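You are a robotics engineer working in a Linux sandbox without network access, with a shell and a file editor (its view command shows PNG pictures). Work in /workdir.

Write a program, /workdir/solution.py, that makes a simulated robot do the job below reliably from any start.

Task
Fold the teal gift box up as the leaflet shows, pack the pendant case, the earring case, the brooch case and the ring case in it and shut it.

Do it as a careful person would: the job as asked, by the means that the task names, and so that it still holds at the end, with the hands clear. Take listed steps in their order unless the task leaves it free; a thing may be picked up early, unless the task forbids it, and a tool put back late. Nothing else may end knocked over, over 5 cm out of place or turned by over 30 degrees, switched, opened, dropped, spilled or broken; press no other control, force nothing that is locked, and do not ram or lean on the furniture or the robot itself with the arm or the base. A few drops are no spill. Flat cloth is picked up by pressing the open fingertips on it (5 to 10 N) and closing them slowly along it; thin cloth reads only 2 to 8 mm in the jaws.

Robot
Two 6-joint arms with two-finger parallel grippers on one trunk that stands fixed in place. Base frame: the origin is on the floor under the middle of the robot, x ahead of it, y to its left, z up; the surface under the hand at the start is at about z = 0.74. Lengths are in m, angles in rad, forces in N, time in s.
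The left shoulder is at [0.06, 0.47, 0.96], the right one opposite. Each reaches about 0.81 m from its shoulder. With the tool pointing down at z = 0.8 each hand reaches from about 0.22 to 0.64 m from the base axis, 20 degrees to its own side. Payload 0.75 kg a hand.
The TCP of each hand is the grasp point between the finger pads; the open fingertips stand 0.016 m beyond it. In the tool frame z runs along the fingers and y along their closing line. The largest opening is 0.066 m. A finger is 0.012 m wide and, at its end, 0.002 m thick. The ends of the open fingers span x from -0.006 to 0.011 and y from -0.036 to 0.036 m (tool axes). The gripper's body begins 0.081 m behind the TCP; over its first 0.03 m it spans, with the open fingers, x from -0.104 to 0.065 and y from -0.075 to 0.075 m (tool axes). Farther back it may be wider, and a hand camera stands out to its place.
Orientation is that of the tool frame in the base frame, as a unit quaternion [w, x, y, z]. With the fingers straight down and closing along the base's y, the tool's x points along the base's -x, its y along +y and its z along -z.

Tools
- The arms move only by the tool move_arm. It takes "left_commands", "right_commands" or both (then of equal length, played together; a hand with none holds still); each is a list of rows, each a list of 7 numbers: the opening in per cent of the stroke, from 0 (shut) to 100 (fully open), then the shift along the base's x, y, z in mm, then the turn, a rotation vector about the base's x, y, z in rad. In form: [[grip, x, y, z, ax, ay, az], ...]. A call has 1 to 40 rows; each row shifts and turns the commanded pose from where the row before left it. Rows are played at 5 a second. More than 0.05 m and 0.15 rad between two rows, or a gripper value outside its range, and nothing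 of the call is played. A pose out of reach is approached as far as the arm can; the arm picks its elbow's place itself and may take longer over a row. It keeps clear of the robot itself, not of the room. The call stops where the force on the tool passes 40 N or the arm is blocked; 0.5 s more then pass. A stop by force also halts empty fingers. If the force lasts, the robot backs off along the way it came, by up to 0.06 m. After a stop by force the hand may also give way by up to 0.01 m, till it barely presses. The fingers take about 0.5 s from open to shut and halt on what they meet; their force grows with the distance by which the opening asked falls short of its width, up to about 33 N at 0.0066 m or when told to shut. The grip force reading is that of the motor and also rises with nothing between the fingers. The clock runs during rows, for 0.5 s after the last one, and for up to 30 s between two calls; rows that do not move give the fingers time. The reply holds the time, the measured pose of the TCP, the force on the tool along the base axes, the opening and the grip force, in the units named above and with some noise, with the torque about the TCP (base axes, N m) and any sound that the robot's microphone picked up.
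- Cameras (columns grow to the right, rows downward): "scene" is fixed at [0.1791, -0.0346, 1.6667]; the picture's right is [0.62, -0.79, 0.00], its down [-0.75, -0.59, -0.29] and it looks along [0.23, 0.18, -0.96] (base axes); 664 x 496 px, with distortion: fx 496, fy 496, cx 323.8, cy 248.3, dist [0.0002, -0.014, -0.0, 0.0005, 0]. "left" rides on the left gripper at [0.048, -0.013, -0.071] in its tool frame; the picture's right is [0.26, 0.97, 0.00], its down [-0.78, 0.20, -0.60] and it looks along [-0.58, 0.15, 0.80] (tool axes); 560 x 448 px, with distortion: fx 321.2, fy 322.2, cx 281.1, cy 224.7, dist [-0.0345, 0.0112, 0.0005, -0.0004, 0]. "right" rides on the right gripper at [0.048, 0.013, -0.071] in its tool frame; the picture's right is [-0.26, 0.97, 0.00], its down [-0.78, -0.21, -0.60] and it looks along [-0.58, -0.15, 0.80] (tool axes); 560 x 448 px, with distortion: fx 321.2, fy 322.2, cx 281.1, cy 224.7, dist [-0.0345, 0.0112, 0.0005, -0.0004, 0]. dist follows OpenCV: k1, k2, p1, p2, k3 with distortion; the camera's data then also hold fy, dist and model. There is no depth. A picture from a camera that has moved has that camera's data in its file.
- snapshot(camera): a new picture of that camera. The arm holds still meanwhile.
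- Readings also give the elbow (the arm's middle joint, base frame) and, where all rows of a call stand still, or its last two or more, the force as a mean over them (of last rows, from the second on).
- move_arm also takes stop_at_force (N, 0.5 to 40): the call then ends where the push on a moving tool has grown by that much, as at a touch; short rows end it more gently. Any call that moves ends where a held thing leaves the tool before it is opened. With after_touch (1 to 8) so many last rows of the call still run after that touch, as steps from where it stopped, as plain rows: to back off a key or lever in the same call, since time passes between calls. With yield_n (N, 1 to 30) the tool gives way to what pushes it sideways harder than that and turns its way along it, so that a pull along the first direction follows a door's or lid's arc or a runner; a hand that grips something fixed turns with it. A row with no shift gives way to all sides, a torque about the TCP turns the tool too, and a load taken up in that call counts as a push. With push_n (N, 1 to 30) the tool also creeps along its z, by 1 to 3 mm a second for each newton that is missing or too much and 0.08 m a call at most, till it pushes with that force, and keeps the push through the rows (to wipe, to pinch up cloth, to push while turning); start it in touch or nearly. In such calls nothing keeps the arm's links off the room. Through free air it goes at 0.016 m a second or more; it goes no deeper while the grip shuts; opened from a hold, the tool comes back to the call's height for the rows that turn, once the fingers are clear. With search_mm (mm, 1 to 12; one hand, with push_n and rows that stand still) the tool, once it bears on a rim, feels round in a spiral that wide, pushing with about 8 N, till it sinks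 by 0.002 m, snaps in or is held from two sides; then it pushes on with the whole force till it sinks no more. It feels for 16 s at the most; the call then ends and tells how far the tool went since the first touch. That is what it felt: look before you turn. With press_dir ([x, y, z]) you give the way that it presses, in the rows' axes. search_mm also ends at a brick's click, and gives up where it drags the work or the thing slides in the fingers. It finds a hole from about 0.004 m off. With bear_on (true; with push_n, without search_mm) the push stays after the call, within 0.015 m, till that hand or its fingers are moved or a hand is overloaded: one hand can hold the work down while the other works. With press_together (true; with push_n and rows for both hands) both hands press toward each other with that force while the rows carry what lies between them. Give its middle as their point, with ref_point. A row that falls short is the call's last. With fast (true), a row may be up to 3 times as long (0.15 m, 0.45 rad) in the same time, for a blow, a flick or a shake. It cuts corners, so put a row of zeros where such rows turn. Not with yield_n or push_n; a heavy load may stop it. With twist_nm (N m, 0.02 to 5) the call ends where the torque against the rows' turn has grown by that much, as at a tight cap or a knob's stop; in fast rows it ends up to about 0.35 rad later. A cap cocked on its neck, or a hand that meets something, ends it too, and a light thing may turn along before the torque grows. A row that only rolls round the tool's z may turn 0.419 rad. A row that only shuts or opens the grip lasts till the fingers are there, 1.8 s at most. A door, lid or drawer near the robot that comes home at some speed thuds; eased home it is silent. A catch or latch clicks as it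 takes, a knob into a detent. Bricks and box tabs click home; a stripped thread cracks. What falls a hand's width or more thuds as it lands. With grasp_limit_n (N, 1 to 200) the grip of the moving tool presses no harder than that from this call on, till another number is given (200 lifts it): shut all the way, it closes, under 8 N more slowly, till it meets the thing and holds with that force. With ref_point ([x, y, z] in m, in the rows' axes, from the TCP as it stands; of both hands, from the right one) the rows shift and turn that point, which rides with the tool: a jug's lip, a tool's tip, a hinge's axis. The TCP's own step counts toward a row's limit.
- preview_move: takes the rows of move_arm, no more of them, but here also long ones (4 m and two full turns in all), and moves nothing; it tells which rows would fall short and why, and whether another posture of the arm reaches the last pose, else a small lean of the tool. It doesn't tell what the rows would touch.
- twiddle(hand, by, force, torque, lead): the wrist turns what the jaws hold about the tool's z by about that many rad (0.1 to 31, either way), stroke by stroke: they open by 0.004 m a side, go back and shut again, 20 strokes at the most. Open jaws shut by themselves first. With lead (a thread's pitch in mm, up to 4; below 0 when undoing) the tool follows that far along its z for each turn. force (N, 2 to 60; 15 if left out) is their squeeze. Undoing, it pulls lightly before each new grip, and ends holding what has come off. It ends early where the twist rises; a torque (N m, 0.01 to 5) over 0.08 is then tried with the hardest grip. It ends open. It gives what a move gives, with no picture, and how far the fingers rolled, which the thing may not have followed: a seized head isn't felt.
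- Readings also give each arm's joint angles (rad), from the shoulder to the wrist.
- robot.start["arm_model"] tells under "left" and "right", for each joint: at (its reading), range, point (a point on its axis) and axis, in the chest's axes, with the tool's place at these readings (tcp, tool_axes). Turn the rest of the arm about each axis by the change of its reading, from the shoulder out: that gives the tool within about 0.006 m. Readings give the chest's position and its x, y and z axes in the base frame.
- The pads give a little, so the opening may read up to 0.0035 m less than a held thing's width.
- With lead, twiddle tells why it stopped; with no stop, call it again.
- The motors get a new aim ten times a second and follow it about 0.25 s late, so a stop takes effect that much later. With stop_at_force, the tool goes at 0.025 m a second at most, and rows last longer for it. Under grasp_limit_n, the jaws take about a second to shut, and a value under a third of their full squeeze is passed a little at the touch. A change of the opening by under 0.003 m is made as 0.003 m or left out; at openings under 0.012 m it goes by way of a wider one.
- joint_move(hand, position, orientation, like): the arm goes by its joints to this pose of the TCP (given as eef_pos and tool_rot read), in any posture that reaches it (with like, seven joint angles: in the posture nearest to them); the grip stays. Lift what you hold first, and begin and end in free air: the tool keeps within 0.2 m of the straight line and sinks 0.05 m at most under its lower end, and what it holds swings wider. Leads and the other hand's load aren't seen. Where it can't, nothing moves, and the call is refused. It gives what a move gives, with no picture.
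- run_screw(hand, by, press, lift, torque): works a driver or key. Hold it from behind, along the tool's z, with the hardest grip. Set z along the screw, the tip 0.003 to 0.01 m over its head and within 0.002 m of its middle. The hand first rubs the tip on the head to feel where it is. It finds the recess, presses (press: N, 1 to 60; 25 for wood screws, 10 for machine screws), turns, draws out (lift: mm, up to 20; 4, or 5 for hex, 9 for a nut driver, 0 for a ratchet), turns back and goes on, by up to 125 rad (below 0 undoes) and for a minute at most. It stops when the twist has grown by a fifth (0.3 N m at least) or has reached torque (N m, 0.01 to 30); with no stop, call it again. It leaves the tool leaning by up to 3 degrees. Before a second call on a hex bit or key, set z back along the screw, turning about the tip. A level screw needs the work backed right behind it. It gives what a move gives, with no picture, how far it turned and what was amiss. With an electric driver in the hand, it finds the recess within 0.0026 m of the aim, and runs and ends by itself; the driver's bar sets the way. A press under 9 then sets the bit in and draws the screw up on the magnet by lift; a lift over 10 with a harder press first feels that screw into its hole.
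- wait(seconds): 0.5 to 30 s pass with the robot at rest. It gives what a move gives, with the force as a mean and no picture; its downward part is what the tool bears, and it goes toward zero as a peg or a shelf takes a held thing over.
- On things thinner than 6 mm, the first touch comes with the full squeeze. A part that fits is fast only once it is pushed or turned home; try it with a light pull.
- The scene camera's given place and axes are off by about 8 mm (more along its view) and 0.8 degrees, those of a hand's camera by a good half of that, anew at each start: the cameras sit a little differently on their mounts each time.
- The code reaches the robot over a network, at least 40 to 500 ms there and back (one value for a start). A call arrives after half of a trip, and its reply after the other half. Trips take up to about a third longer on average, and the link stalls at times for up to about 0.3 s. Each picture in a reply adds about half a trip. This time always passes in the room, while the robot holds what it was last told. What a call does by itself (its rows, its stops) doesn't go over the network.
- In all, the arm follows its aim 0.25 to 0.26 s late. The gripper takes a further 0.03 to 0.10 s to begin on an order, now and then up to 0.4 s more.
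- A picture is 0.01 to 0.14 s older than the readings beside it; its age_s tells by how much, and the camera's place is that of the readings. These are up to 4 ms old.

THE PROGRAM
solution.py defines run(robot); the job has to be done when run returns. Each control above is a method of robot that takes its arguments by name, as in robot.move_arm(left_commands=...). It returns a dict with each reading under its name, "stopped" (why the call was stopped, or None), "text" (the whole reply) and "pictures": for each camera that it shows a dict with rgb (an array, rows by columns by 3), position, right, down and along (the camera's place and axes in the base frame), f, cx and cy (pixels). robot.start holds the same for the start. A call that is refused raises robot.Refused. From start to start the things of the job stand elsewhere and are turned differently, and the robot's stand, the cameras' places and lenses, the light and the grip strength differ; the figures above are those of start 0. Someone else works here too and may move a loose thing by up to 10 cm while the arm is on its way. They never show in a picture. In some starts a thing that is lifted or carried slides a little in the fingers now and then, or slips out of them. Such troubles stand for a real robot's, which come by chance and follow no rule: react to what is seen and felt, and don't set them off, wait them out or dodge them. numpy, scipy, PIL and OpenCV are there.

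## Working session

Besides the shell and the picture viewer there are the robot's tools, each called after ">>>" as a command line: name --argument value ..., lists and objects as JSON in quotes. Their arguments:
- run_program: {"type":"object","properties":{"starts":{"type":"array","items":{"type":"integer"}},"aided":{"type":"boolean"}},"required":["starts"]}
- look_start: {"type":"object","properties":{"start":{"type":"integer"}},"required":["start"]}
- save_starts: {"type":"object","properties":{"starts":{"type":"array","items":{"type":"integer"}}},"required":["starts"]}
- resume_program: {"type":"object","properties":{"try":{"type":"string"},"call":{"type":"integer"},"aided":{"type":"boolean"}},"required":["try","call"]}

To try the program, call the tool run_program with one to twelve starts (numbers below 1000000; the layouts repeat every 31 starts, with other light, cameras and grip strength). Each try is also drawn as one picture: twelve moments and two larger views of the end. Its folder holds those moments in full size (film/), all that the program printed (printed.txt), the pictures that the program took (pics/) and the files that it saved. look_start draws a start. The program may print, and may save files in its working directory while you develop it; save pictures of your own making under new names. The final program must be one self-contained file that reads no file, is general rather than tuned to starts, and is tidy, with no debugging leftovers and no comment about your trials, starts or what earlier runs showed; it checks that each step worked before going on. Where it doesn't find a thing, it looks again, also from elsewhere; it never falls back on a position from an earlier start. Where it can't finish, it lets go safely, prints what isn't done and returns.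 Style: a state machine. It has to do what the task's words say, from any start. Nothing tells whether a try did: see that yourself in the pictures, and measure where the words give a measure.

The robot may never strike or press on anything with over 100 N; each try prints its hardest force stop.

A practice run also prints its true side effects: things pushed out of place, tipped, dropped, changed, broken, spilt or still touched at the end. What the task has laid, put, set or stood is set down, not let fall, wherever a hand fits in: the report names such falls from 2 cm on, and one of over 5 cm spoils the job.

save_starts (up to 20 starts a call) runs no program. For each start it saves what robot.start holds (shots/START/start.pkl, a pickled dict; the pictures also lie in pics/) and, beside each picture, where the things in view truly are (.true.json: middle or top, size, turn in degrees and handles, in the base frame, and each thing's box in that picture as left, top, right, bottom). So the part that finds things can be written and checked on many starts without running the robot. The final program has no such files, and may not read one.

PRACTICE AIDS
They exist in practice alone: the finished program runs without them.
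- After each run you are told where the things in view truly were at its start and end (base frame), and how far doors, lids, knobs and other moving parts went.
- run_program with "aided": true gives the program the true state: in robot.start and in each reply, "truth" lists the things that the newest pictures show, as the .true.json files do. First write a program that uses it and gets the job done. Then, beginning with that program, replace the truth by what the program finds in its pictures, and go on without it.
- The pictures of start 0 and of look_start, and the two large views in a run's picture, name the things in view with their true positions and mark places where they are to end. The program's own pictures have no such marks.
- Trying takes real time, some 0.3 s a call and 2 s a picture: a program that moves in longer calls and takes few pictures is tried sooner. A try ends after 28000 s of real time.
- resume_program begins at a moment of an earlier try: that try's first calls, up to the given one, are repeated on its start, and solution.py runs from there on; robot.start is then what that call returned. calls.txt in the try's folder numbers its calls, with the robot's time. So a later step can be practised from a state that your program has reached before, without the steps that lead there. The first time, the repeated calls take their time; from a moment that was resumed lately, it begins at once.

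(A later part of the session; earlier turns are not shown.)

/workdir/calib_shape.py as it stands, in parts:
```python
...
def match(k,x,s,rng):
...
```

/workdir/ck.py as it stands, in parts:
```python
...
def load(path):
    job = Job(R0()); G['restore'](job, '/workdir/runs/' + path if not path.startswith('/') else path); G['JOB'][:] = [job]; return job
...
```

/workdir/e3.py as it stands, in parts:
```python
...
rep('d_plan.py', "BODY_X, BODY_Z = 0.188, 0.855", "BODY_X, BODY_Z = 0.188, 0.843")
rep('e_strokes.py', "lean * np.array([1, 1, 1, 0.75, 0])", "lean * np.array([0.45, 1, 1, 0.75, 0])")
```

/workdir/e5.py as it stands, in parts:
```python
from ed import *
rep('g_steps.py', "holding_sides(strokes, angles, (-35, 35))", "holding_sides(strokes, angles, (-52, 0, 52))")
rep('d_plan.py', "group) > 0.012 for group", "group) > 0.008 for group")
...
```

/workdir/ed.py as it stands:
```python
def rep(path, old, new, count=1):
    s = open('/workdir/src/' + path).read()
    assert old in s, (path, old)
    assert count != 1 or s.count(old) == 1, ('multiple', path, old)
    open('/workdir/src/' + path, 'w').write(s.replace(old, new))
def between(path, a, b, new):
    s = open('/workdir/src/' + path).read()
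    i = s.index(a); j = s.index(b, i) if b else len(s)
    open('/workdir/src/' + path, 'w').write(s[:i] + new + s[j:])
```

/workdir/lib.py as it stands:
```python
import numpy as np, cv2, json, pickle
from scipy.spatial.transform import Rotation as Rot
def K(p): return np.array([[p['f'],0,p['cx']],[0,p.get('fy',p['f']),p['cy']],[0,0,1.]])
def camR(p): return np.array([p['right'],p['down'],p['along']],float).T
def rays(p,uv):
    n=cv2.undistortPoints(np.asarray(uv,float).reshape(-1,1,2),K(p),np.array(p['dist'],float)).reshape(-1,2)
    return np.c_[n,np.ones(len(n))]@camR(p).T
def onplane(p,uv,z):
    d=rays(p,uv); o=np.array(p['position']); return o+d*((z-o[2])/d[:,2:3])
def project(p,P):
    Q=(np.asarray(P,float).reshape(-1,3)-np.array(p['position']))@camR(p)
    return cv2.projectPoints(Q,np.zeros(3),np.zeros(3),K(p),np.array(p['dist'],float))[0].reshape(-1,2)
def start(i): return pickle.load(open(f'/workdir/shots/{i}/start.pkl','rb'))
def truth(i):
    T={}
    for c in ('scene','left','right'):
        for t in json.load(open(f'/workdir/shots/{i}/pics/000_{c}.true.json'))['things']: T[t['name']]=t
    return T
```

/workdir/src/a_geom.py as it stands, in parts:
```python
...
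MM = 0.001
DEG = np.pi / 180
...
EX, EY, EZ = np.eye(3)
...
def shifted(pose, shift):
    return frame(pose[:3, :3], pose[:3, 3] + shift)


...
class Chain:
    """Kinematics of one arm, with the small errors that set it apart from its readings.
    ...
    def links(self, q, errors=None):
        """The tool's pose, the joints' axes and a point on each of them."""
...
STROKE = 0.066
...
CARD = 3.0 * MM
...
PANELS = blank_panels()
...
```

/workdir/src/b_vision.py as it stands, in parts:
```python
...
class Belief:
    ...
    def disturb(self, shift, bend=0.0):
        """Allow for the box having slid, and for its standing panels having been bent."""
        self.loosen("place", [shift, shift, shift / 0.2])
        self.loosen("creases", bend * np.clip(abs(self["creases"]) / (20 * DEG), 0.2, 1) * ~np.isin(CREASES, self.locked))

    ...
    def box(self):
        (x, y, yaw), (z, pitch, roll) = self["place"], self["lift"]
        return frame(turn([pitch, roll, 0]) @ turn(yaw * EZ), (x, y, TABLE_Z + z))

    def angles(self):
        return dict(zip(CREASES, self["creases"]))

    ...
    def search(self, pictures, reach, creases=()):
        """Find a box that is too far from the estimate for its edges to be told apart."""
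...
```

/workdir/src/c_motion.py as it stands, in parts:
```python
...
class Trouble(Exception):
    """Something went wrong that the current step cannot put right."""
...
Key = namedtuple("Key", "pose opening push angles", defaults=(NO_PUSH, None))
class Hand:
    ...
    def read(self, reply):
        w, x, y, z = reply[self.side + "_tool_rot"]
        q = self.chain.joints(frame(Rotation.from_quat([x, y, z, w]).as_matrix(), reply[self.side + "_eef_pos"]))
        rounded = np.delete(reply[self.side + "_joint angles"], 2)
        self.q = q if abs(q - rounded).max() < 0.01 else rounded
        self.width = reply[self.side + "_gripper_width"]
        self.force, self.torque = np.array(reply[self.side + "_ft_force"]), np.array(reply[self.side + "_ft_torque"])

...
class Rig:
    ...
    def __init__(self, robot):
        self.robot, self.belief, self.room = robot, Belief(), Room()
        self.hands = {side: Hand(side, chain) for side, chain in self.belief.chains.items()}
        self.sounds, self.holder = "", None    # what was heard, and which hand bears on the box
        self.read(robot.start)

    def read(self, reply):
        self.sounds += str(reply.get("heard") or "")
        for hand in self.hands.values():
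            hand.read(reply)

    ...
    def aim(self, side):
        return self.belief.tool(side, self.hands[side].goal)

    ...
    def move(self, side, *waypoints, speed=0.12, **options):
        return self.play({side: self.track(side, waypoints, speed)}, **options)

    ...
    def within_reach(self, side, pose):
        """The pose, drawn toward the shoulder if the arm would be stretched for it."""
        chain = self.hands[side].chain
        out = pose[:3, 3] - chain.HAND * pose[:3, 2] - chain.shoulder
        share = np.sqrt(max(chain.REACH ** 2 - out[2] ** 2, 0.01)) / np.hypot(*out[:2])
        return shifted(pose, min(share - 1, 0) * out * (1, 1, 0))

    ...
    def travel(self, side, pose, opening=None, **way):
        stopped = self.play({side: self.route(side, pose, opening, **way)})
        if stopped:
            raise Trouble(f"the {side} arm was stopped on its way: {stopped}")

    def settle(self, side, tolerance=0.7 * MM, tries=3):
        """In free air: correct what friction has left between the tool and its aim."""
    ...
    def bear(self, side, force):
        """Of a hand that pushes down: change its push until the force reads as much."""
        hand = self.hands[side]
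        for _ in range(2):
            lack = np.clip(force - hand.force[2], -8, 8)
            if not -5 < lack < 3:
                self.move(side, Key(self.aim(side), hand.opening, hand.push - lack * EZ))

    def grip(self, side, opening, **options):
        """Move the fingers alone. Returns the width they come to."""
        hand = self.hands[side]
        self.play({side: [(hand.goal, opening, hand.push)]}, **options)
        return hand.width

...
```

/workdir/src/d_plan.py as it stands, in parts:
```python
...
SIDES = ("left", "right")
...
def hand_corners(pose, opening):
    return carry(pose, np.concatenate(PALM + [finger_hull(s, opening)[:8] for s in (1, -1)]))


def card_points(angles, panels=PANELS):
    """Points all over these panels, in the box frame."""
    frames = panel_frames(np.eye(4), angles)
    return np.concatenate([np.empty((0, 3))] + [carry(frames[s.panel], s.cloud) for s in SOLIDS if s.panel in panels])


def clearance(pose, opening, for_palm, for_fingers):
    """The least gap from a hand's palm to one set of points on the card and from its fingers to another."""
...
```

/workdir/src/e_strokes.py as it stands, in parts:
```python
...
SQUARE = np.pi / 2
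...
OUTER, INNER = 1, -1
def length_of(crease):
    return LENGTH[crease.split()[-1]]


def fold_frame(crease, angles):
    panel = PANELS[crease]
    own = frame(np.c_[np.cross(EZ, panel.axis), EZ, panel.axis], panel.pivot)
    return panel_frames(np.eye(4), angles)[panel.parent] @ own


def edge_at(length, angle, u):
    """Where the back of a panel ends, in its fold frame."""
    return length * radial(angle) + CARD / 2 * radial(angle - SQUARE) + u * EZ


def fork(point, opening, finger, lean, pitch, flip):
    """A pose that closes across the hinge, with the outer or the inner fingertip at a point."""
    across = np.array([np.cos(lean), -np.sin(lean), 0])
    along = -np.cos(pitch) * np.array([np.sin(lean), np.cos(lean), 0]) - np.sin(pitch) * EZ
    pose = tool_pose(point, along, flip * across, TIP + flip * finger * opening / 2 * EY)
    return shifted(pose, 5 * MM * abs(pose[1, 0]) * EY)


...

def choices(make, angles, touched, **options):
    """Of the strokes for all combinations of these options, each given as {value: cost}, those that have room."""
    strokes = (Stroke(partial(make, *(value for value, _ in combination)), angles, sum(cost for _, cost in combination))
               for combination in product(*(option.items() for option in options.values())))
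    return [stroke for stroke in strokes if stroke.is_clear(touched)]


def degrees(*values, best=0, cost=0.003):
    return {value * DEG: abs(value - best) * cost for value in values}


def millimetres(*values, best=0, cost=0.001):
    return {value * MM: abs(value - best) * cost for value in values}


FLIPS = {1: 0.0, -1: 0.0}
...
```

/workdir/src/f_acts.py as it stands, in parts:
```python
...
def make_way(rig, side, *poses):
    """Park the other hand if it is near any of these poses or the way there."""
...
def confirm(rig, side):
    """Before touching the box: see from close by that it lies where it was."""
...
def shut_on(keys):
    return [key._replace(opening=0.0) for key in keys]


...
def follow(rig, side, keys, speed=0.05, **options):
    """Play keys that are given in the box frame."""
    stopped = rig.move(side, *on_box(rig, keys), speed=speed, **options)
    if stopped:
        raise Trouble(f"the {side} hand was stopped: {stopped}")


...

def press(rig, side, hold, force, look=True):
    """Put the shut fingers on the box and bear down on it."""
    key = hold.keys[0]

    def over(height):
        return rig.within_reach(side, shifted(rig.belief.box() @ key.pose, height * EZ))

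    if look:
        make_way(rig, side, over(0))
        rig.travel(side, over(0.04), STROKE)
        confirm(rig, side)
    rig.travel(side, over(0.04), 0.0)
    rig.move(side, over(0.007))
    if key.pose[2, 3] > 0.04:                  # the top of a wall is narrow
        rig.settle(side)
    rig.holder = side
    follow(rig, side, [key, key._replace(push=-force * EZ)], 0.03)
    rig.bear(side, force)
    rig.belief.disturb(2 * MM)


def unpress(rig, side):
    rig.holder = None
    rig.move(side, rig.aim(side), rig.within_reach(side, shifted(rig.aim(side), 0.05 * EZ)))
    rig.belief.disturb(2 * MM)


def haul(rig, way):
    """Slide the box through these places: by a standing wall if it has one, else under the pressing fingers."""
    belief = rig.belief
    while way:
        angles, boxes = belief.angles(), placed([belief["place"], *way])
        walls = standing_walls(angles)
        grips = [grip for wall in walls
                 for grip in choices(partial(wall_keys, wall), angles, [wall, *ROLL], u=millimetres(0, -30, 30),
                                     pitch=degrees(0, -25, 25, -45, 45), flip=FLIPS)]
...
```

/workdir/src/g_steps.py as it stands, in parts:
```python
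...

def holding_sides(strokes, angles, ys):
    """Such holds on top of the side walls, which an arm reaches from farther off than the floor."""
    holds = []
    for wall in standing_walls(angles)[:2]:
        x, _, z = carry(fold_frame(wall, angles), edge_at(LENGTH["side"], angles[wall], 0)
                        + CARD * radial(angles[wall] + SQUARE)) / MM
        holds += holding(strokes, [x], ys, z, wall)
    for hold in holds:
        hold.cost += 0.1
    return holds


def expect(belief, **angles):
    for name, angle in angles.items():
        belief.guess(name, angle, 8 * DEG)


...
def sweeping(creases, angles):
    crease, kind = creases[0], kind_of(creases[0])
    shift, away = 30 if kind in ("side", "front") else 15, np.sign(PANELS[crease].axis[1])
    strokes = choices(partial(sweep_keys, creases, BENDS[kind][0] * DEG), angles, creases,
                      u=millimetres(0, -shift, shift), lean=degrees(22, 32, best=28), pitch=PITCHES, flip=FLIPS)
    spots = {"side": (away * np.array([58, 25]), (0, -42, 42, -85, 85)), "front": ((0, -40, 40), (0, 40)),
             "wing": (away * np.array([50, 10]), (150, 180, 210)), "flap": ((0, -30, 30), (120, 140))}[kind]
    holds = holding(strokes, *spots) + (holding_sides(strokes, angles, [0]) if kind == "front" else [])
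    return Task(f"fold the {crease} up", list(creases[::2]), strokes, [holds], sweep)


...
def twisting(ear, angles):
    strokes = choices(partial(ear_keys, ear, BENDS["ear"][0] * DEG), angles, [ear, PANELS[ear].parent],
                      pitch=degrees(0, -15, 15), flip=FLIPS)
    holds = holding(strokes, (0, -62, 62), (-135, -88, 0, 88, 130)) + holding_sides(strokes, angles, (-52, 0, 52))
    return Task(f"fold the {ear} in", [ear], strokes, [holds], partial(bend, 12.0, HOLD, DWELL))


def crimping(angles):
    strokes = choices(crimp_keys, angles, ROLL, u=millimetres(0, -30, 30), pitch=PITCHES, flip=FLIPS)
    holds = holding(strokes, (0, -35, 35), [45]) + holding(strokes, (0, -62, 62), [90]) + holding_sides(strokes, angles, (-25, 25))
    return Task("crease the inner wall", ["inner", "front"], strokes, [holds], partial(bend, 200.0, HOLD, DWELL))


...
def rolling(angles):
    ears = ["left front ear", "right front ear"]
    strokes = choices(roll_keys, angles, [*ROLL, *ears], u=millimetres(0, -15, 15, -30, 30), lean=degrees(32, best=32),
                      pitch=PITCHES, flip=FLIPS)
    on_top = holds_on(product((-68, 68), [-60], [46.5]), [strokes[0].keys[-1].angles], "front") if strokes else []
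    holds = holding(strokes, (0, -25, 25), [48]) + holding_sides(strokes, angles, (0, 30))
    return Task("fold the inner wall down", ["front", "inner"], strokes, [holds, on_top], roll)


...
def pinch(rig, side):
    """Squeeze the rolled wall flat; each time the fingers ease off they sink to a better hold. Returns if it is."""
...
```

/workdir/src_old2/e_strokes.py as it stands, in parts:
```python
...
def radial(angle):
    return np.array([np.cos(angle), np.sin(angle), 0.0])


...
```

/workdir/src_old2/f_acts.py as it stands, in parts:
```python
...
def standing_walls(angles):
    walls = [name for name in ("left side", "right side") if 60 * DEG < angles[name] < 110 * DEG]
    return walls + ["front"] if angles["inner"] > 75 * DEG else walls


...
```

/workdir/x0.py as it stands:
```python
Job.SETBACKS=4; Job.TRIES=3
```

```bash
cd /workdir && python3 - <<'EOF'
import re,glob,pickle
for f in sorted(glob.glob('/workdir/runs/070_start*/log.txt')):
    L=open(f).read().split('\n'); P=[i for i,l in enumerate(L) if ' PLAN ' in l]+[len(L)]
    for a,b in zip(P,P[1:]):
        l=L[a]; h=re.findall(r'\(\[(-?\d+), (-?\d+), (-?\d+)\], \[(.*?)\]\)',l)
        if not h or re.search(r'\] \d+ \[',l) or int(h[0][2])<30 or 'back wall' in l or 'shut' in l: continue
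        fs=[x for x in L[a:b] if re.match(r'\s*\d+\s+(f|bear \S+) ',x) and re.search(r' r \[',x)]
        x=fs[-1] if fs else ''
        m=re.search(r'r (\[.*?\]) miss (\[.*?\]) F (\[.*?\])',x)
        import os
        n=int(L[b].split()[0]) if b<len(L) else 0
        cks=sorted(int(p.split('_')[-1][:-4]) for p in glob.glob(os.path.dirname(f)+'/ck_*.pkl')); k=[c for c in cks if c>int(l.split()[0])]
        s=''
        if k:
            t=pickle.load(open(os.path.dirname(f)+'/ck_%d.pkl'%k[0],'rb'))['truth']; s='Ls %.0f Rs %.0f'%tuple(t['teal gift box %s side'%w]['now'] for w in ('left','right'))
        print(f[23:-8],l.split()[0],re.search(r'\ds (.*?) (left|right) -?\d',l)[1][-16:],h[0][3], re.sub(' +',' ',' '.join(m.groups())) if m else '',s)
EOF
```

```text
15 263  inner wall down 0.785, -2.356, 0.0 [82 4 42] [ 0.4 1.1 -1.1] [ 2 -1 16] Ls 82 Rs 70
15 304  inner wall down 0.785, -2.356, 0.0 [ 87 -10 9] [ 0.1 -13. -32.7] [-1 -2 9] Ls 82 Rs 48
15 374  inner wall down 0.785, -1.833, 0.0  Ls 88 Rs 58
26 103 eft front ear in 0.96, -1.833, 1.571 [ 82 -56 41] [-1. 1.1 -0.4] [ 4 -3 16] Ls 85 Rs 82
26 143 ight back ear in 0.96, -2.618, 4.712 [ 80 -50 39] [ 0.4 -0.1 -0.2] [-1 3 3] Ls 86 Rs 76
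26 183 ight back ear in 0.785, -2.618, 4.712 [ 79 -47 38] [ 2.5 1.1 -1.9] [ 0 1 15] Ls 85 Rs 82
26 282 e the inner wall 0.785, -1.571, 4.712 [84 32 41] [0.6 0.2 0.1] [ 3 -4 16] Ls 85 Rs 86
31 132 eft front ear in 0.785, -1.571, 1.571 [ 83 -59 40] [ 0.2 0.1 -0.5] [ 4 -2 13] Ls 86 Rs 84
31 154 left back ear in 0.785, -2.356, 3.142 [ 81 -51 43] [ 0.1 -1.9 0.2] [ 3 -2 13] Ls 86 Rs 84
31 175 ight back ear in 0.785, -2.356, 1.571 [ 79 -51 40] [-1. 1.8 -1.2] [ 4 -1 14] Ls 86 Rs 79
34 115 eft front ear in 0.785, -1.833, 3.142 [ 77 -53 41] [-1.7 0. -1.3] [ 3 -4 14] Ls 80 Rs 84
34 136 left back ear in 0.785, -1.833, 3.142 [ 79 -54 40] [ 0.7 -0.9 -2.3] [ 4 -5 16] Ls 80 Rs 79
34 158 ight back ear in 0.785, -2.618, 4.712 [ 78 -50 37] [-1. -1.6 -2.5] [ 6 -4 13] Ls 80 Rs 73
34 291 e the inner wall 0.785, -1.833, 1.571 [ 80 -30 40] [-1.5 0.2 -1.6] [ 6 0 15] Ls 80 Rs 85
34 321  inner wall down 0.785, -1.833, 4.712 [ 66 -50 45] [-0.2 -0.3 0.2] [-4 0 -1] Ls 80 Rs 86
34 356  inner wall down 0.785, -1.833, 4.712 [78 -3 41] [-2.3 1.7 -0.5] [-5 2 16] Ls 80 Rs 86
34 385  inner wall down 0.785, -1.833, 1.571 [80 -5 41] [-0.5 0.2 -0.6] [-2 1 17] Ls 79 Rs 79
34 433  inner wall down 0.785, -1.833, 4.712  
35 109 left back ear in 0.785, -1.833, 1.571 [ 83 -59 40] [ 0.9 -1.8 -1.3] [ 4 -6 16] Ls 87 Rs 82
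35 131 ight back ear in 0.785, -2.618, 1.571 [ 81 -50 40] [ 0.2 -0.5 -0.2] [ 2 -1 15] Ls 87 Rs 81
35 193 eft front ear in 0.785, -1.833, 1.571 [ 82 -55 40] [-0.8 2.2 -1.7] [ 2 -3 16] Ls 87 Rs 79
35 284 e the inner wall 0.96, -1.571, 3.142 [84 29 43] [ 0.1 0.2 -0.2] [ 4 -3 14] Ls 87 Rs 81
35 320  inner wall down 0.785, -2.094, 0.0 [ 64 -51 43] [ 2. 1.7 -4.2] [ 0 1 32] Ls 89 Rs 89
36 131 eft front ear in 0.785, -1.309, 0.0 [ 81 -49 43] [-0.2 1.4 0.4] [ 5 -4 15] Ls 86 Rs 83
36 153 left back ear in 0.785, -2.356, 3.142 [ 81 -49 40] [-0.2 -0.1 -2.4] [ 5 1 15] Ls 86 Rs 80
36 174 ight back ear in 0.96, -2.094, 1.571 [ 84 -55 41] [ 0.4 0. -1.1] [ 4 -2 13] Ls 86 Rs 79
36 274  inner wall down 0.96, -1.047, 1.571 [-80 -2 40] [ 0.2 -0.2 -2. ] [-2 -4 19] Ls 84 Rs 84
36 319 e the inner wall 0.96, -1.571, 3.142 [80 27 42] [-1.1 -1.3 -1.7] [ 4 -4 16] Ls 86 Rs 82
37 91 left back ear in 0.785, -1.309, 3.142 [78 2 40] [-2.1 0.9 -2.1] [-2 1 15] Ls 83 Rs 78
37 293  inner wall down 0.785, -0.785, 0.0 [ 61 -54 46] [-1.1 -1.9 -1.4] [-3 -2 24] Ls 89 Rs 89
7 104 eft front ear in 0.785, -1.309, 0.0 [ 80 -51 43] [-0.5 -0.8 0.1] [ 5 -3 16] Ls 81 Rs 83
7 126 left back ear in 0.785, -1.309, 0.0 [ 80 -51 42] [-0.1 -0.4 -1.1] [ 4 0 14] Ls 81 Rs 82
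7 166 ight back ear in 0.96, -2.094, 1.571 [ 81 -55 40] [ 0.1 0.1 -2.2] [ 3 -2 13] Ls 81 Rs 81
```

```bash
cd /workdir && sort -n po0.txt po1.txt | cut -c1-60 | tr '\n' ';' ; cp po0.txt po0_old.txt; cp po1.txt po1_old.txt; python3 - <<'EOF'
from ed import *
rep('e_strokes.py','def choices(make','''def clamp_keys(wall, u, lean, pitch, flip, angles):
    """The open fingers stand astride the top of a wall, leaning away from the box, to pinch it and bear down on it."""
    overlap = np.interp(lean, (0, 40 * DEG), (0.016, 0.011))
    edge = edge_at(length_of(wall), angles[wall], u) + CARD * radial(angles[wall] + SQUARE)
    width = (CARD + (overlap - 3 * MM) * np.sin(lean)) / np.cos(lean)
    pose = fork(edge - overlap * radial(SQUARE - lean), width, INNER, lean, pitch, flip)
    return [Key(fold_frame(wall, angles) @ pose, width + 0.018, angles=angles)]


def choices(make''')
between('g_steps.py','def holding_sides','def expect','''def holding_sides(strokes, angles):
    """Such holds on the side walls, which an arm reaches from farther off than the floor."""
    holds = []
    for wall in standing_walls(angles)[:2] if strokes else ():
        card = np.concatenate([card_points(key.angles, set(PANELS) - {wall}) for key in strokes[0].keys])
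        clamps = choices(partial(clamp_keys, wall), angles, [wall], u=millimetres(0, -22, 22, -44, 44),
                         lean=degrees(0, 20, 40, best=-20), pitch=degrees(0, -22, 22, -42, 42, cost=0.001), flip=FLIPS)
        holds += [hold for hold in clamps if clearance(hold.poses[0], hold.keys[0].opening, card, card) > 4 * MM]
    return holds


''')
rep('g_steps.py','holding_sides(strokes, angles, [0])','holding_sides(strokes, angles)')
rep('g_steps.py','holding_sides(strokes, angles, (-52, 0, 52))','holding_sides(strokes, angles)')
rep('g_steps.py','holding_sides(strokes, angles, (-25, 25))','holding_sides(strokes, angles)')
rep('g_steps.py','holding_sides(strokes, angles, (0, 30))','holding_sides(strokes, angles)')
between('f_acts.py','def press(','def haul(','''def press(rig, side, hold, force, look=True):
    """Bear down on the box: with the shut fingers, or, where the hold has them open, by a wall that they pinch."""
    key = hold.keys[0]

    def over(height):
        return rig.within_reach(side, shifted(rig.belief.box() @ key.pose, height * EZ))

    if look:
        make_way(rig, side, over(0))
        rig.travel(side, over(0.04), STROKE)
        confirm(rig, side)
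    rig.travel(side, over(0.04), key.opening)
    rig.move(side, over(0.018 if key.opening else 0.007))
    if key.opening or key.pose[2, 3] > 0.04:   # the top of a wall is narrow
        rig.settle(side)
    rig.holder, rig.hold = side, key
    if key.opening:
        follow(rig, side, [key], 0.04)
        if rig.grip(side, 0.0, grasp_limit_n=18) < 0.3 * MM:
            raise Trouble("the fingers missed the wall")
    follow(rig, side, shut_on([key, key._replace(push=-force * EZ)]), 0.03)
    rig.bear(side, force)
    rig.belief.disturb(2 * MM)


def unpress(rig, side):
    if rig.holder and rig.hold.opening:
        rig.move(side, rig.aim(side))
        rig.grip(side, rig.hold.opening, grasp_limit_n=200)
    rig.holder = None
    rig.move(side, rig.aim(side), rig.within_reach(side, shifted(rig.aim(side), 0.05 * EZ)))
    rig.belief.disturb(2 * MM)


''')
rep('c_motion.py','''        self.sounds, self.holder = "", None    # what was heard, and which hand bears on the box
''','''        self.sounds = ""
        self.holder = self.hold = None         # the hand that bears on the box, and the key with which it does
''')
EOF
./mk.sh x0.py; time ./PO | cut -c1-100
```

```text
0 h3 min 21 14s Ls<24 >(36,20,-91) Rs|22 >(38,19,-71) LB<35 ;1 h10 min 14 57s Ls<31 Rs|34 RF|32 LB<40 >(39,10,-70) LF<34 ;2 h11 min 5 52s Ls<15 >(37,9,-89) Rs|39 LF<9 RF|37 LB<36 RB|;3 h4 min 18 13s Ls<23 >(37,21,-72) Rs|18 LB<31 >(36,19,-32) ;4 h5 min 9 9s Ls<20 Rs|9 >(33,21,-46) LB<34 RB<37 >(35,22,-6;5 h7 min 18 18s >(37,27,-70) Ls<18 >(36,18,-90) Rs|27 >(37,1;6 h11 min 10 42s Ls<29 Rs|33 >(36,12,-61) LB<39 >(36,11,-81);7 h10 min 19 29s Ls<30 Rs|27 RF|26 LB<37 >(36,18,-35) RB<37 ;8 h8 min 10 37s Ls<27 >(37,17,-95) Rs|29 RF|19 >(38,16,-85) ;9 h9 min 9 32s Rs<9 >(40,7,26) Ls|37 LF|37 LB<39 RB<38 >(37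,;10 h8 min 10 30s Ls<31 Rs|28 RF|21 LB<31 >(42,12,-76) LF<34 ;11 h11 min 13 40s Ls<29 Rs|24 LB<37 RB<22 >(37,10,-83) LF<23;12 h10 min 12 42s Ls<19 >(37,12,-130) Rs|35 LF<36 LB<23 RB|3;13 h9 min 15 33s Ls<30 Rs|28 LF<19 LB<19 >(34,12,-88) RF|36 ;14 h9 min 11 30s Ls<26 Rs|28 RF|23 LB<40 >(33,11,-15) RB<40 ;15 h6 min 20 27s Ls|38 Rs<28 LF|37 LB<38 RB<38 >(33,-1,-18) ;16 h9 min 6 25s Ls<31 Rs|30 RF|29 LB<37 >(36,19,-38) RB<37 >;17 h9 min 5 33s Ls<25 >(37,15,-91) Rs|33 RF|27 LB<31 >(40,12;18 h7 min 17 22s >(43,22,-84) Ls<22 >(38,20,-114) Rs|21 >(40;19 h4 min 9 10s Ls<21 Rs|9 >(35,20,-49) LB<34 RB<36 >(37,23,;20 h10 min 17 31s Ls<32 Rs|34 RF|31 LB<31 >(36,18,-34) RB<37;21 h10 min 12 32s Ls<33 Rs|34 LF<30 LB<26 RB|26 >(38,9,-97) ;22 h4 min 19 10s >(34,20,3) Rs<26 >(39,18,-57) Ls<25 LB<36 R;23 h8 min 9 31s Ls<32 Rs|33 LF<33 LB<23 RB|27 >(37,9,-102) R;24 h10 min 8 26s >(43,10,-9) Ls<28 >(37,7,-79) Rs|38 LF<16 R;25 h8 min 14 22s Ls<30 Rs|28 RF|26 LB<33 >(34,19,-50) RB<37 ;26 h4 min 18 9s Ls<27 Rs|25 LB<30 >(35,19,-50) RB<36 >(34,21;27 h12 min 6 34s Ls<29 Rs|30 RF|30 LB<28 >(31,14,-37) RB<40 ;28 h10 min 16 32s Ls<27 >(39,18,-94) Rs|24 LB<26 >(43,14,-54;29 h12 min 12 41s Ls<26 Rs|20 LF<20 LB<37 >(36,19,-36) RB<37;30 h4 min 12 9s Ls<24 Rs|20 >(36,18,-66) LB<36 RB<28 >(33,20;
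Still running in the background as job /tmp/bash_jobs.1000/7d446ec285a4 (pid 12569).
```

```bash
cd /workdir && grep -h "robot's body\|meet" runs/07*/log.txt | cut -c1-260 | sort | uniq -c | sort -rn | head -12; grep -h "TROUBLE" runs/070*/log.txt runs/07[2-6]*/log.txt | sed -E 's/^ *[0-9]+ //; s/row [0-9]+/row N/' | cut -c1-130 | sort | uniq -c | sort -rn; grep -n "def room" -A16 src/a_geom.py
```

```text
      1    ! 342 move_arm ["right hand out of reach, approached as far as the arm can: row 8 (row 8: the arm would meet the robot's body; short by 0.006 m and 0.017 rad)"]
      1    ! 154 move_arm ["right hand out of reach, approached as far as the arm can: row 2 (row 2: the arm would meet the robot's body; short by 0.012 m and 0.017 rad)"]
      1    ! 150 move_arm ["right hand out of reach, approached as far as the arm can: row 4 (row 4: the arm would meet the robot's body; short by 0.005 m and 0.0 rad)"]
      6 TROUBLE the left hand finds no way to [0.4 0.2 0.9]
      5 TROUBLE the left hand was stopped: stopped in row N (left hand): the force on the tool passed its limit at 40 N (the readings are 
      4 TROUBLE the box is not to be seen
      4 TROUBLE the box has moved
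      3 TROUBLE the left arm was stopped on its way: out of reach
      3 TROUBLE the blank and the fingers do not show well enough
      2 TROUBLE the right hand was stopped: out of reach
      2 TROUBLE the left hand was stopped: stopped in row N (left hand): the force on the tool passed its limit at 44 N (the readings are 
      2 TROUBLE no hand finds a way to pack the ring case
      1 TROUBLE the left hand was stopped: stopped in row N (left hand): the force on the tool passed its limit at 46 N (the readings are 
      1 TROUBLE the left hand was stopped: stopped in row N (left hand): the force on the tool passed its limit at 42 N (the readings are 
      1 TROUBLE the flap of the box is not to be seen
      1 TROUBLE the fingers missed the ring case
      1 TROUBLE the fingers missed the brooch case
      1 TROUBLE no hand finds a way to crease the inner wall
167:    def room(self, q):
168-        """How far a posture (or each of many) is from the joint limits, a stretched elbow and a straight wrist."""
169-        return np.nan_to_num(np.minimum(q - self.EASY, self.HIGH - q).min(axis=-1), nan=-1.0)
170-
171-
172-STROKE = 0.066
173-TIP = np.array([4.0, 0.0, 16.0]) * MM      # the middle of the shut fingertips in the tool frame
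174-
175-
176-def finger_hull(side, opening):
177-    """Corners of one finger in the tool frame; side is +1 or -1 along the closing line."""
178-    rings = [(16, -1, 9, 0, 2), (-36, -22, 21, 5, 23), (-58, -29, 32, 7, 26), (-75, -22, 24, 7, 26)]
179-    return np.array([(x * MM, side * (opening / 2 + y * MM), z * MM)
180-                     for z, x0, x1, y0, y1 in rings for x in (x0, x1) for y in (y0, y1)])
181-
182-
183-def block(x0, x1, y0, y1, z0, z1):
```

```bash
cd /workdir && sed -n 100,215p src/a_geom.py; python3 - <<'EOF'
import pickle,glob,numpy as np
for f in sorted(glob.glob('/workdir/runs/07*_start*/calls.pkl')):
    C=pickle.load(open(f,'rb'))
    log=open(f.replace('calls.pkl','log.txt')).read().split('\n')
    for l in log:
        if 'out of reach, approached' in l and "from this posture" not in l:
            n=int(l.split()[1]); r=[c for c in C if c[0]==n][0][3]; s='left' if 'left hand' in l else 'right'
            print(f[14:-10],n,l.split('(row')[1][:60],r[s+'_eef_pos'],r[s+'_joint angles'])
EOF
```

```text
class Chain:
    """Kinematics of one arm, with the small errors that set it apart from its readings.

    The errors are: six joint offsets, a shift of the shoulder, two link lengths and two sags.
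    """

    ERRORS = np.array([0.03] * 6 + [0.003] * 3 + [0.001] * 2 + [0.0005] * 2)
    UPPER = np.array([0.05955, 0.0, 0.3])
    FORE, HAND, REACH = 0.3, 0.1998, 0.597
    EASY = np.array([-3.054, -1.815, 0.4, -3.054, 0.15, -3.054])
    HIGH = np.array([3.054, 1.221, 3.106, 3.054, 2.199, 3.054])

    def __init__(self, side):
        self.sign = -1 if side == "left" else 1
        self.shoulder = np.array([0.06, -0.47 * self.sign, 0.96])

    def links(self, q, errors=None):
        """The tool's pose, the joints' axes and a point on each of them."""
        shoulder, upper, fore, s = self.shoulder, self.UPPER, self.FORE, self.sign
        if errors is not None:
            q = q + errors[:6]
            q[1:3] += errors[11:13] * self.weight_torques(q)
            shoulder, upper, fore = shoulder + errors[6:9], upper + errors[9] * EZ, fore + errors[10]
        waist = turn(s * q[0] * EZ)
        elbow = shoulder + waist @ turn(q[1] * EY) @ upper
        arm = waist @ turn((q[1] + q[2]) * EY)
        wrist = elbow + fore * arm[:, 2]
        rolled = arm @ turn(s * q[3] * EZ)
        tool = rolled @ turn(q[4] * EY) @ turn(s * q[5] * EZ)
        axes = np.array([s * EZ, waist[:, 1], waist[:, 1], s * arm[:, 2], rolled[:, 1], s * tool[:, 2]])
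        points = np.array([shoulder, shoulder, elbow, wrist, wrist, wrist])
        return frame(tool, wrist + self.HAND * tool[:, 2]), axes, points

    def pose(self, q, errors=None):
        return self.links(q, errors)[0]

    def weight_torques(self, q):
        """Roughly what the arm's own weight puts on shoulder and elbow, in N m."""
        upper = 0.05955 * np.cos(q[1]) + 0.3 * np.sin(q[1])
        slope = q[1] + q[2]
        hand = np.sin(slope) * np.cos(q[4]) + np.cos(slope) * np.sin(q[4]) * np.cos(q[3])
        elbow = 3.6 * np.sin(slope) + 0.58 * hand
        return np.array([21.2 * upper + elbow, elbow])

    def joints(self, pose, errors=None):
        """The joint readings at which the tool has this pose (or each of many); NaN where it is out of reach."""
        q, aim = self._solve(pose), pose
        for _ in range(3 if errors is not None else 0):
            if np.isfinite(q).all():
                aim = aim @ inverse(self.pose(q, errors)) @ pose
                q = self._solve(aim)
        return q

    def _solve(self, pose):
        x, y, z = np.moveaxis(pose[..., :3, 3] - self.HAND * pose[..., :3, 2] - self.shoulder, -1, 0)
        upper, crank = np.linalg.norm(self.UPPER), np.arctan2(self.UPPER[0], self.UPPER[2])
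        cos_bend = (x * x + y * y + z * z - upper ** 2 - self.FORE ** 2) / (2 * upper * self.FORE)
        bend, heading = np.arccos(np.where(abs(cos_bend) <= 1, cos_bend, np.nan)), np.arctan2(y, x)
        lean = np.arctan2(np.hypot(x, y), z) - np.arctan2(self.FORE * np.sin(bend), upper + self.FORE * cos_bend)
        cos, sin = (f(np.stack([heading, lean + bend]))[..., None] for f in (np.cos, np.sin))
        out = cos[0] * pose[..., 0, :3] + sin[0] * pose[..., 1, :3]
        across = cos[0] * pose[..., 1, :3] - sin[0] * pose[..., 0, :3]
        under, along = cos[1] * out - sin[1] * pose[..., 2, :3], sin[1] * out + cos[1] * pose[..., 2, :3]
        s = self.sign
        return np.stack([s * heading, lean - crank, bend + crank, s * np.arctan2(across[..., 2], under[..., 2]),
                         np.arccos(np.clip(along[..., 2], -1, 1)), s * np.arctan2(along[..., 1], -along[..., 0])], -1)

    def room(self, q):
        """How far a posture (or each of many) is from the joint limits, a stretched elbow and a straight wrist."""
        return np.nan_to_num(np.minimum(q - self.EASY, self.HIGH - q).min(axis=-1), nan=-1.0)


STROKE = 0.066
TIP = np.array([4.0, 0.0, 16.0]) * MM      # the middle of the shut fingertips in the tool frame


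def finger_hull(side, opening):
    """Corners of one finger in the tool frame; side is +1 or -1 along the closing line."""
    rings = [(16, -1, 9, 0, 2), (-36, -22, 21, 5, 23), (-58, -29, 32, 7, 26), (-75, -22, 24, 7, 26)]
    return np.array([(x * MM, side * (opening / 2 + y * MM), z * MM)
                     for z, x0, x1, y0, y1 in rings for x in (x0, x1) for y in (y0, y1)])


def block(x0, x1, y0, y1, z0, z1):
    return np.array([(x, y, z) for x in (x0, x1) for y in (y0, y1) for z in (z0, z1)]) * MM


PALM = [block(-35, 32, -76, 76, -110, -74), block(-32, 32, -30, 30, -200, -110),
        block(-106, -30, -24, 24, -135, -80), block(30, 66, -26, 26, -100, -62)]
PLATFORM = block(-100, 182, -600, 600, 700, 824)


# ---------------------------------------------------------------- the box
# Box frame: origin under the middle of the floor, x to the right side, y to the lid, z up.

CARD = 3.0 * MM


class Panel:
    """A flat piece of the blank: its hinge and its convex parts, as they lie before folding.

    A part is a list of corners in mm, anticlockwise. A third entry marks an edge that is not a cut.
    """

    def __init__(self, parent, pivot, axis, *parts, holes=()):
        self.parent = parent
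        self.pivot = np.array([pivot[0] * MM, pivot[1] * MM, CARD / 2])
        self.axis = np.array([axis[0], axis[1], 0.0])
        self.parts, self.holes = parts, holes


def mirrored(part):
    marks = [corner[2:] for corner in part]
    return [(-part[i][0], part[i][1], *marks[i - 1]) for i in reversed(range(len(part)))]


070_start26 150  4: the arm would meet the robot's body; short by 0.005 m an [0.3273, 0.0985, 0.7857] [1.248, 0.853, 0.0, 1.504, -1.878, 0.394, 0.606]
070_start26 154  2: the arm would meet the robot's body; short by 0.012 m an [0.3273, 0.0972, 0.7854] [1.248, 0.852, 0.0, 1.508, -1.878, 0.394, 0.607]
070_start34 342  8: the arm would meet the robot's body; short by 0.006 m an [0.3327, 0.1888, 0.7912] [1.264, 1.089, 0.0, 0.969, -1.105, 0.346, -0.192]
072_start7 24  4: joint 6 at its end (1 is at the shoulder); short by 0.01 [0.4447, 0.3132, 0.9043] [0.213, 0.066, 0.0, 2.213, 0.946, 0.461, 3.054]
072_start7 29  2: joint 6 at its end (1 is at the shoulder); short by 0.02 [0.4365, 0.3236, 0.9182] [0.182, 0.005, 0.0, 2.238, 0.918, 0.501, 3.061]
073_start28 238  1: the arm is stretched; short by 0.0 m and 0.07 rad)'] [0.6026, 0.2451, 0.7663] [0.616, 1.197, 0.0, 0.703, -0.724, 1.382, -2.135]
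073_start7 24  4: joint 6 at its end (1 is at the shoulder); short by 0.01 [0.4456, 0.3129, 0.9046] [0.211, 0.072, 0.0, 2.204, 0.932, 0.469, 3.067]
073_start7 29  1: joint 6 at its end (1 is at the shoulder); short by 0.01 [0.4412, 0.3184, 0.911] [0.194, 0.04, 0.0, 2.218, 0.923, 0.492, 3.054]
074_start7 24  4: joint 6 at its end (1 is at the shoulder); short by 0.01 [0.4453, 0.3136, 0.9041] [0.211, 0.07, 0.0, 2.208, 0.941, 0.464, 3.061]
074_start7 29  2: joint 6 at its end (1 is at the shoulder); short by 0.02 [0.4364, 0.3243, 0.9178] [0.178, 0.007, 0.0, 2.238, 0.918, 0.504, 3.061]
```

```bash
cd /workdir && cat > t40.py <<'EOF'
from ck import *
import glob
ch=Chain('right')
for q in ([1.248, 0.853,1.504, -1.878, 0.394, 0.606],[1.264, 1.089, 0.969, -1.105, 0.346, -0.192]):
    T,ax,pt=ch.links(np.array(q)); c=hand_corners(T,0)
    print('elbow',pt[2].round(3),'wrist',pt[3].round(3)); 
    d=np.linalg.norm(np.maximum(np.c_[c[:,0]-0.182,c[:,2]-0.824],0),axis=1); i=np.argsort(d)[:3]; print(i,c[i].round(3).tolist(),d[i].round(3))
# nearest that was OK
best=[]
for f in glob.glob('/workdir/runs/0[67]*_start*/calls.pkl'):
    for n,name,kw,r in pickle.load(open(f,'rb')):
        for s in SIDES:
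            if s+'_commands' in kw and s+'_joint angles' in r:
                T,ax,pt=Chain(s).links(np.delete(r[s+'_joint angles'],2)); c=hand_corners(T,0)
                d=np.linalg.norm(np.maximum(np.c_[c[:,0]-0.182,c[:,2]-0.824],0),axis=1); i=d.argmin()
                if d[i]<0.04: best.append((round(d[i],3),f[14:-10],n,s,int(i),c[i].round(3).tolist(),pt[3].round(3).tolist()))
best.sort(); seen=set()
for b in best:
    k=(b[1],b[4]); 
    if k not in seen: seen.add(k); print(b)
    if len(seen)>16: break
EOF
python3 t40.py 2>&1 | sed 's/np.float64//'
```

```text
elbow [ 0.1 -0.2  1.1] wrist [ 0.2 -0.   0.9]
[19 18  2] [[0.196, 0.117, 0.812], [0.164, 0.085, 0.843], [0.208, 0.028, 0.786]] [0. 0. 0.]
elbow [ 0.1 -0.2  1. ] wrist [0.2 0.1 0.9]
[19 18  2] [[0.202, 0.199, 0.824], [0.173, 0.164, 0.855], [0.217, 0.112, 0.794]] [0. 0. 0.]
((0.0), '070_start26', 294, 'left', 5, [0.182, 0.168, 0.819], [0.186, 0.109, 0.958])
((0.0), '070_start7', 201, 'left', 1, [0.182, 0.195, 0.824], [0.255, 0.2, 0.956])
((0.002), '060_start14', 287, 'right', 29, [0.184, 0.165, 0.824], [0.236, 0.087, 0.947])
((0.002), '069_start4', 125, 'right', 4, [0.184, 0.061, 0.797], [0.208, 0.04, 0.915])
((0.003), '060_start14', 238, 'right', 6, [0.184, 0.114, 0.825], [0.199, 0.03, 0.913])
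((0.004), '072_start7', 138, 'left', 5, [0.186, 0.096, 0.824], [0.254, 0.076, 0.956])
((0.004), '074_start7', 104, 'left', 5, [0.186, 0.109, 0.826], [0.259, 0.092, 0.956])
((0.005), '069_start4', 94, 'right', 29, [0.187, 0.122, 0.823], [0.252, 0.052, 0.946])
((0.005), '069_start4', 95, 'right', 28, [0.187, 0.1, 0.824], [0.252, 0.052, 0.916])
((0.005), '070_start37', 270, 'left', 1, [0.187, 0.209, 0.817], [0.195, 0.218, 0.968])
((0.005), '073_start7', 70, 'left', 5, [0.187, 0.094, 0.824], [0.256, 0.076, 0.956])
((0.006), '070_start35', 296, 'left', 1, [0.188, 0.16, 0.822], [0.191, 0.184, 0.971])
((0.007), '067_start14', 307, 'left', 30, [0.189, 0.02, 0.819], [0.165, -0.012, 0.934])
((0.007), '070_start36', 331, 'left', 5, [0.188, 0.175, 0.826], [0.202, 0.146, 0.973])
((0.007), '070_start9', 219, 'left', 5, [0.184, 0.013, 0.831], [0.263, 0.019, 0.959])
((0.008), '064_start14', 311, 'left', 30, [0.19, 0.014, 0.821], [0.168, -0.016, 0.937])
((0.008), '070_start35', 517, 'right', 30, [0.19, 0.056, 0.821], [0.187, 0.022, 0.939])
```

```bash
cd /workdir && W=140 ./L 20 100 074_start7 | grep -v case | head -40; sort -n po0.txt po1.txt | cut -c1-80 | tr '\n' ';'
```

```text
 21 look l ok 302/302 0.96 B 396 138 y-74.9 | y-75 t0 
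 23 look l ok 253/281 0.97 B 397 137 y-74.9 | y-75 t0 
 ! 24 move_arm ['left hand out of reach, approached as far as the arm can: row 4 (row 4: joint 6 at its end (1 is at the shoulder); short by
 25 TROUBLE the left arm was stopped on its way: out of reach
 28 grip 200 l [-157 115 158] miss [ 0. -0. -0.] F [-1 1 -1] w 66.0 | y-75 t0 
 ! 29 move_arm ['left hand out of reach, approached as far as the arm can: row 2 (row 2: joint 6 at its end (1 is at the shoulder); short by
 39 look r ok 307/320 0.98 B 398 137 y-74.9 | y-75 t0 
 41 look r ok 222/234 0.99 B 397 137 y-74.9 | y-75 t0 
 43 look r ok 256/273 0.98 B 398 136 y-75.0 | y-75 t0 
 46 look r ok 222/233 0.99 B 398 136 y-75.0 | y-75 t0 
 48 look r ok 220/267 0.98 B 397 136 y-75.0 | y-75 t0 
 51 look l ok 179/201 0.98 B 397 136 y-75.0 | y-75 t0 
 53 look l ok 305/305 0.96 B 397 136 y-75.0 | y-75 t0 
 55 look l ok 215/244 0.98 B 397 136 y-74.9 | y-75 t0 
 57 look l ok 197/198 0.98 B 397 136 y-74.9 | y-75 t0 
 60 look l ok 184/211 0.97 B 397 136 y-74.9 | y-75 t0 
 60 TROUBLE the blank and the fingers do not show well enough
 63 grip 200 l [ 25 -92 187] miss [-0.4 0.3 -2. ] F [-1 0 -1] w 66.0 | y-75 t0 
 73 look r ok 307/317 0.99 B 397 136 y-74.9 | y-75 t0 
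 75 look r ok 218/229 0.99 B 397 136 y-74.9 | y-75 t0 
 77 look r ok 258/274 0.99 B 397 136 y-74.9 | y-75 t0 
 80 look r ok 227/238 0.99 B 397 136 y-74.9 | y-75 t0 
 82 look r ok 214/268 0.97 B 397 136 y-74.9 | y-75 t0 
 85 look l ok 188/205 0.98 B 397 136 y-74.9 | y-75 t0 
 87 look l ok 302/302 0.97 B 397 136 y-74.9 | y-75 t0 
 89 look l ok 218/247 0.99 B 397 136 y-74.9 | y-75 t0 
 91 look l ok 198/202 0.97 B 397 136 y-74.9 | y-75 t0 
 94 look l ok 183/212 0.97 B 397 136 y-74.9 | y-75 t0 
 97 look s ok 306/321 0.94 B 397 136 y-74.9 | y-75 t0 
 97 PLAN 0s lift the inner left 0.40 [0.0, 0.0, -1.0] [] 
 99 look l ok 96/104 0.98 B 398 135 y-74.6 | y-75 t0 fr -0 top -0 in 0 Ls 0 Rs 0 LF -0 RF -0 
100 f [0, 0, 0] l [ 1 -128 9] miss [ 0.6 -1.3 0.2] F [-4 0 2] w 66.0 | y-75 t0 fr -0 top -0 in 0 Ls 0 Rs 0 LF -0 RF -0
 tilt 1.05 tq -0.59 F 19
 tilt 0.45 tq 0.65 F 18
 tilt 0.15 tq 0.51 F 18
 tilt 1.05 tq -0.57 F 21
 tilt 2.25 tq -0.39 F 20
 tilt 1.65 tq 0.69 F 19
 tilt 1.35 tq 0.63 F 22
skip right wing
0 h1 min 14 11s RB<15 FAIL fold the right front ear in;1 h9 min 12 64s ;2 h10 min 16 50s ;3 h8 min 6 40s ;4 h5 min 9 18s fr|25 FAIL crease the inner wall;5 h10 min 4 58s ;6 h13 min 14 72s ;7 h8 min 13 39s ;8 h12 min 8 73s ;9 h7 min 7 31s ;10 h8 min 11 48s ;11 h10 min 13 50s ;12 h10 min 14 59s ;13 h8 min 16 47s ;14 h7 min 7 38s ;15 h6 min 20 34s ;16 h9 min 18 32s ;17 h8 min 5 43s ;18 h10 min 7 54s ;19 h7 min 9 35s ;20 h7 min 9 37s ;21 h7 min 14 37s ;22 h9 min 12 44s ;23 h7 min 8 47s ;24 h11 min 11 61s ;25 h10 min 14 58s ;
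```

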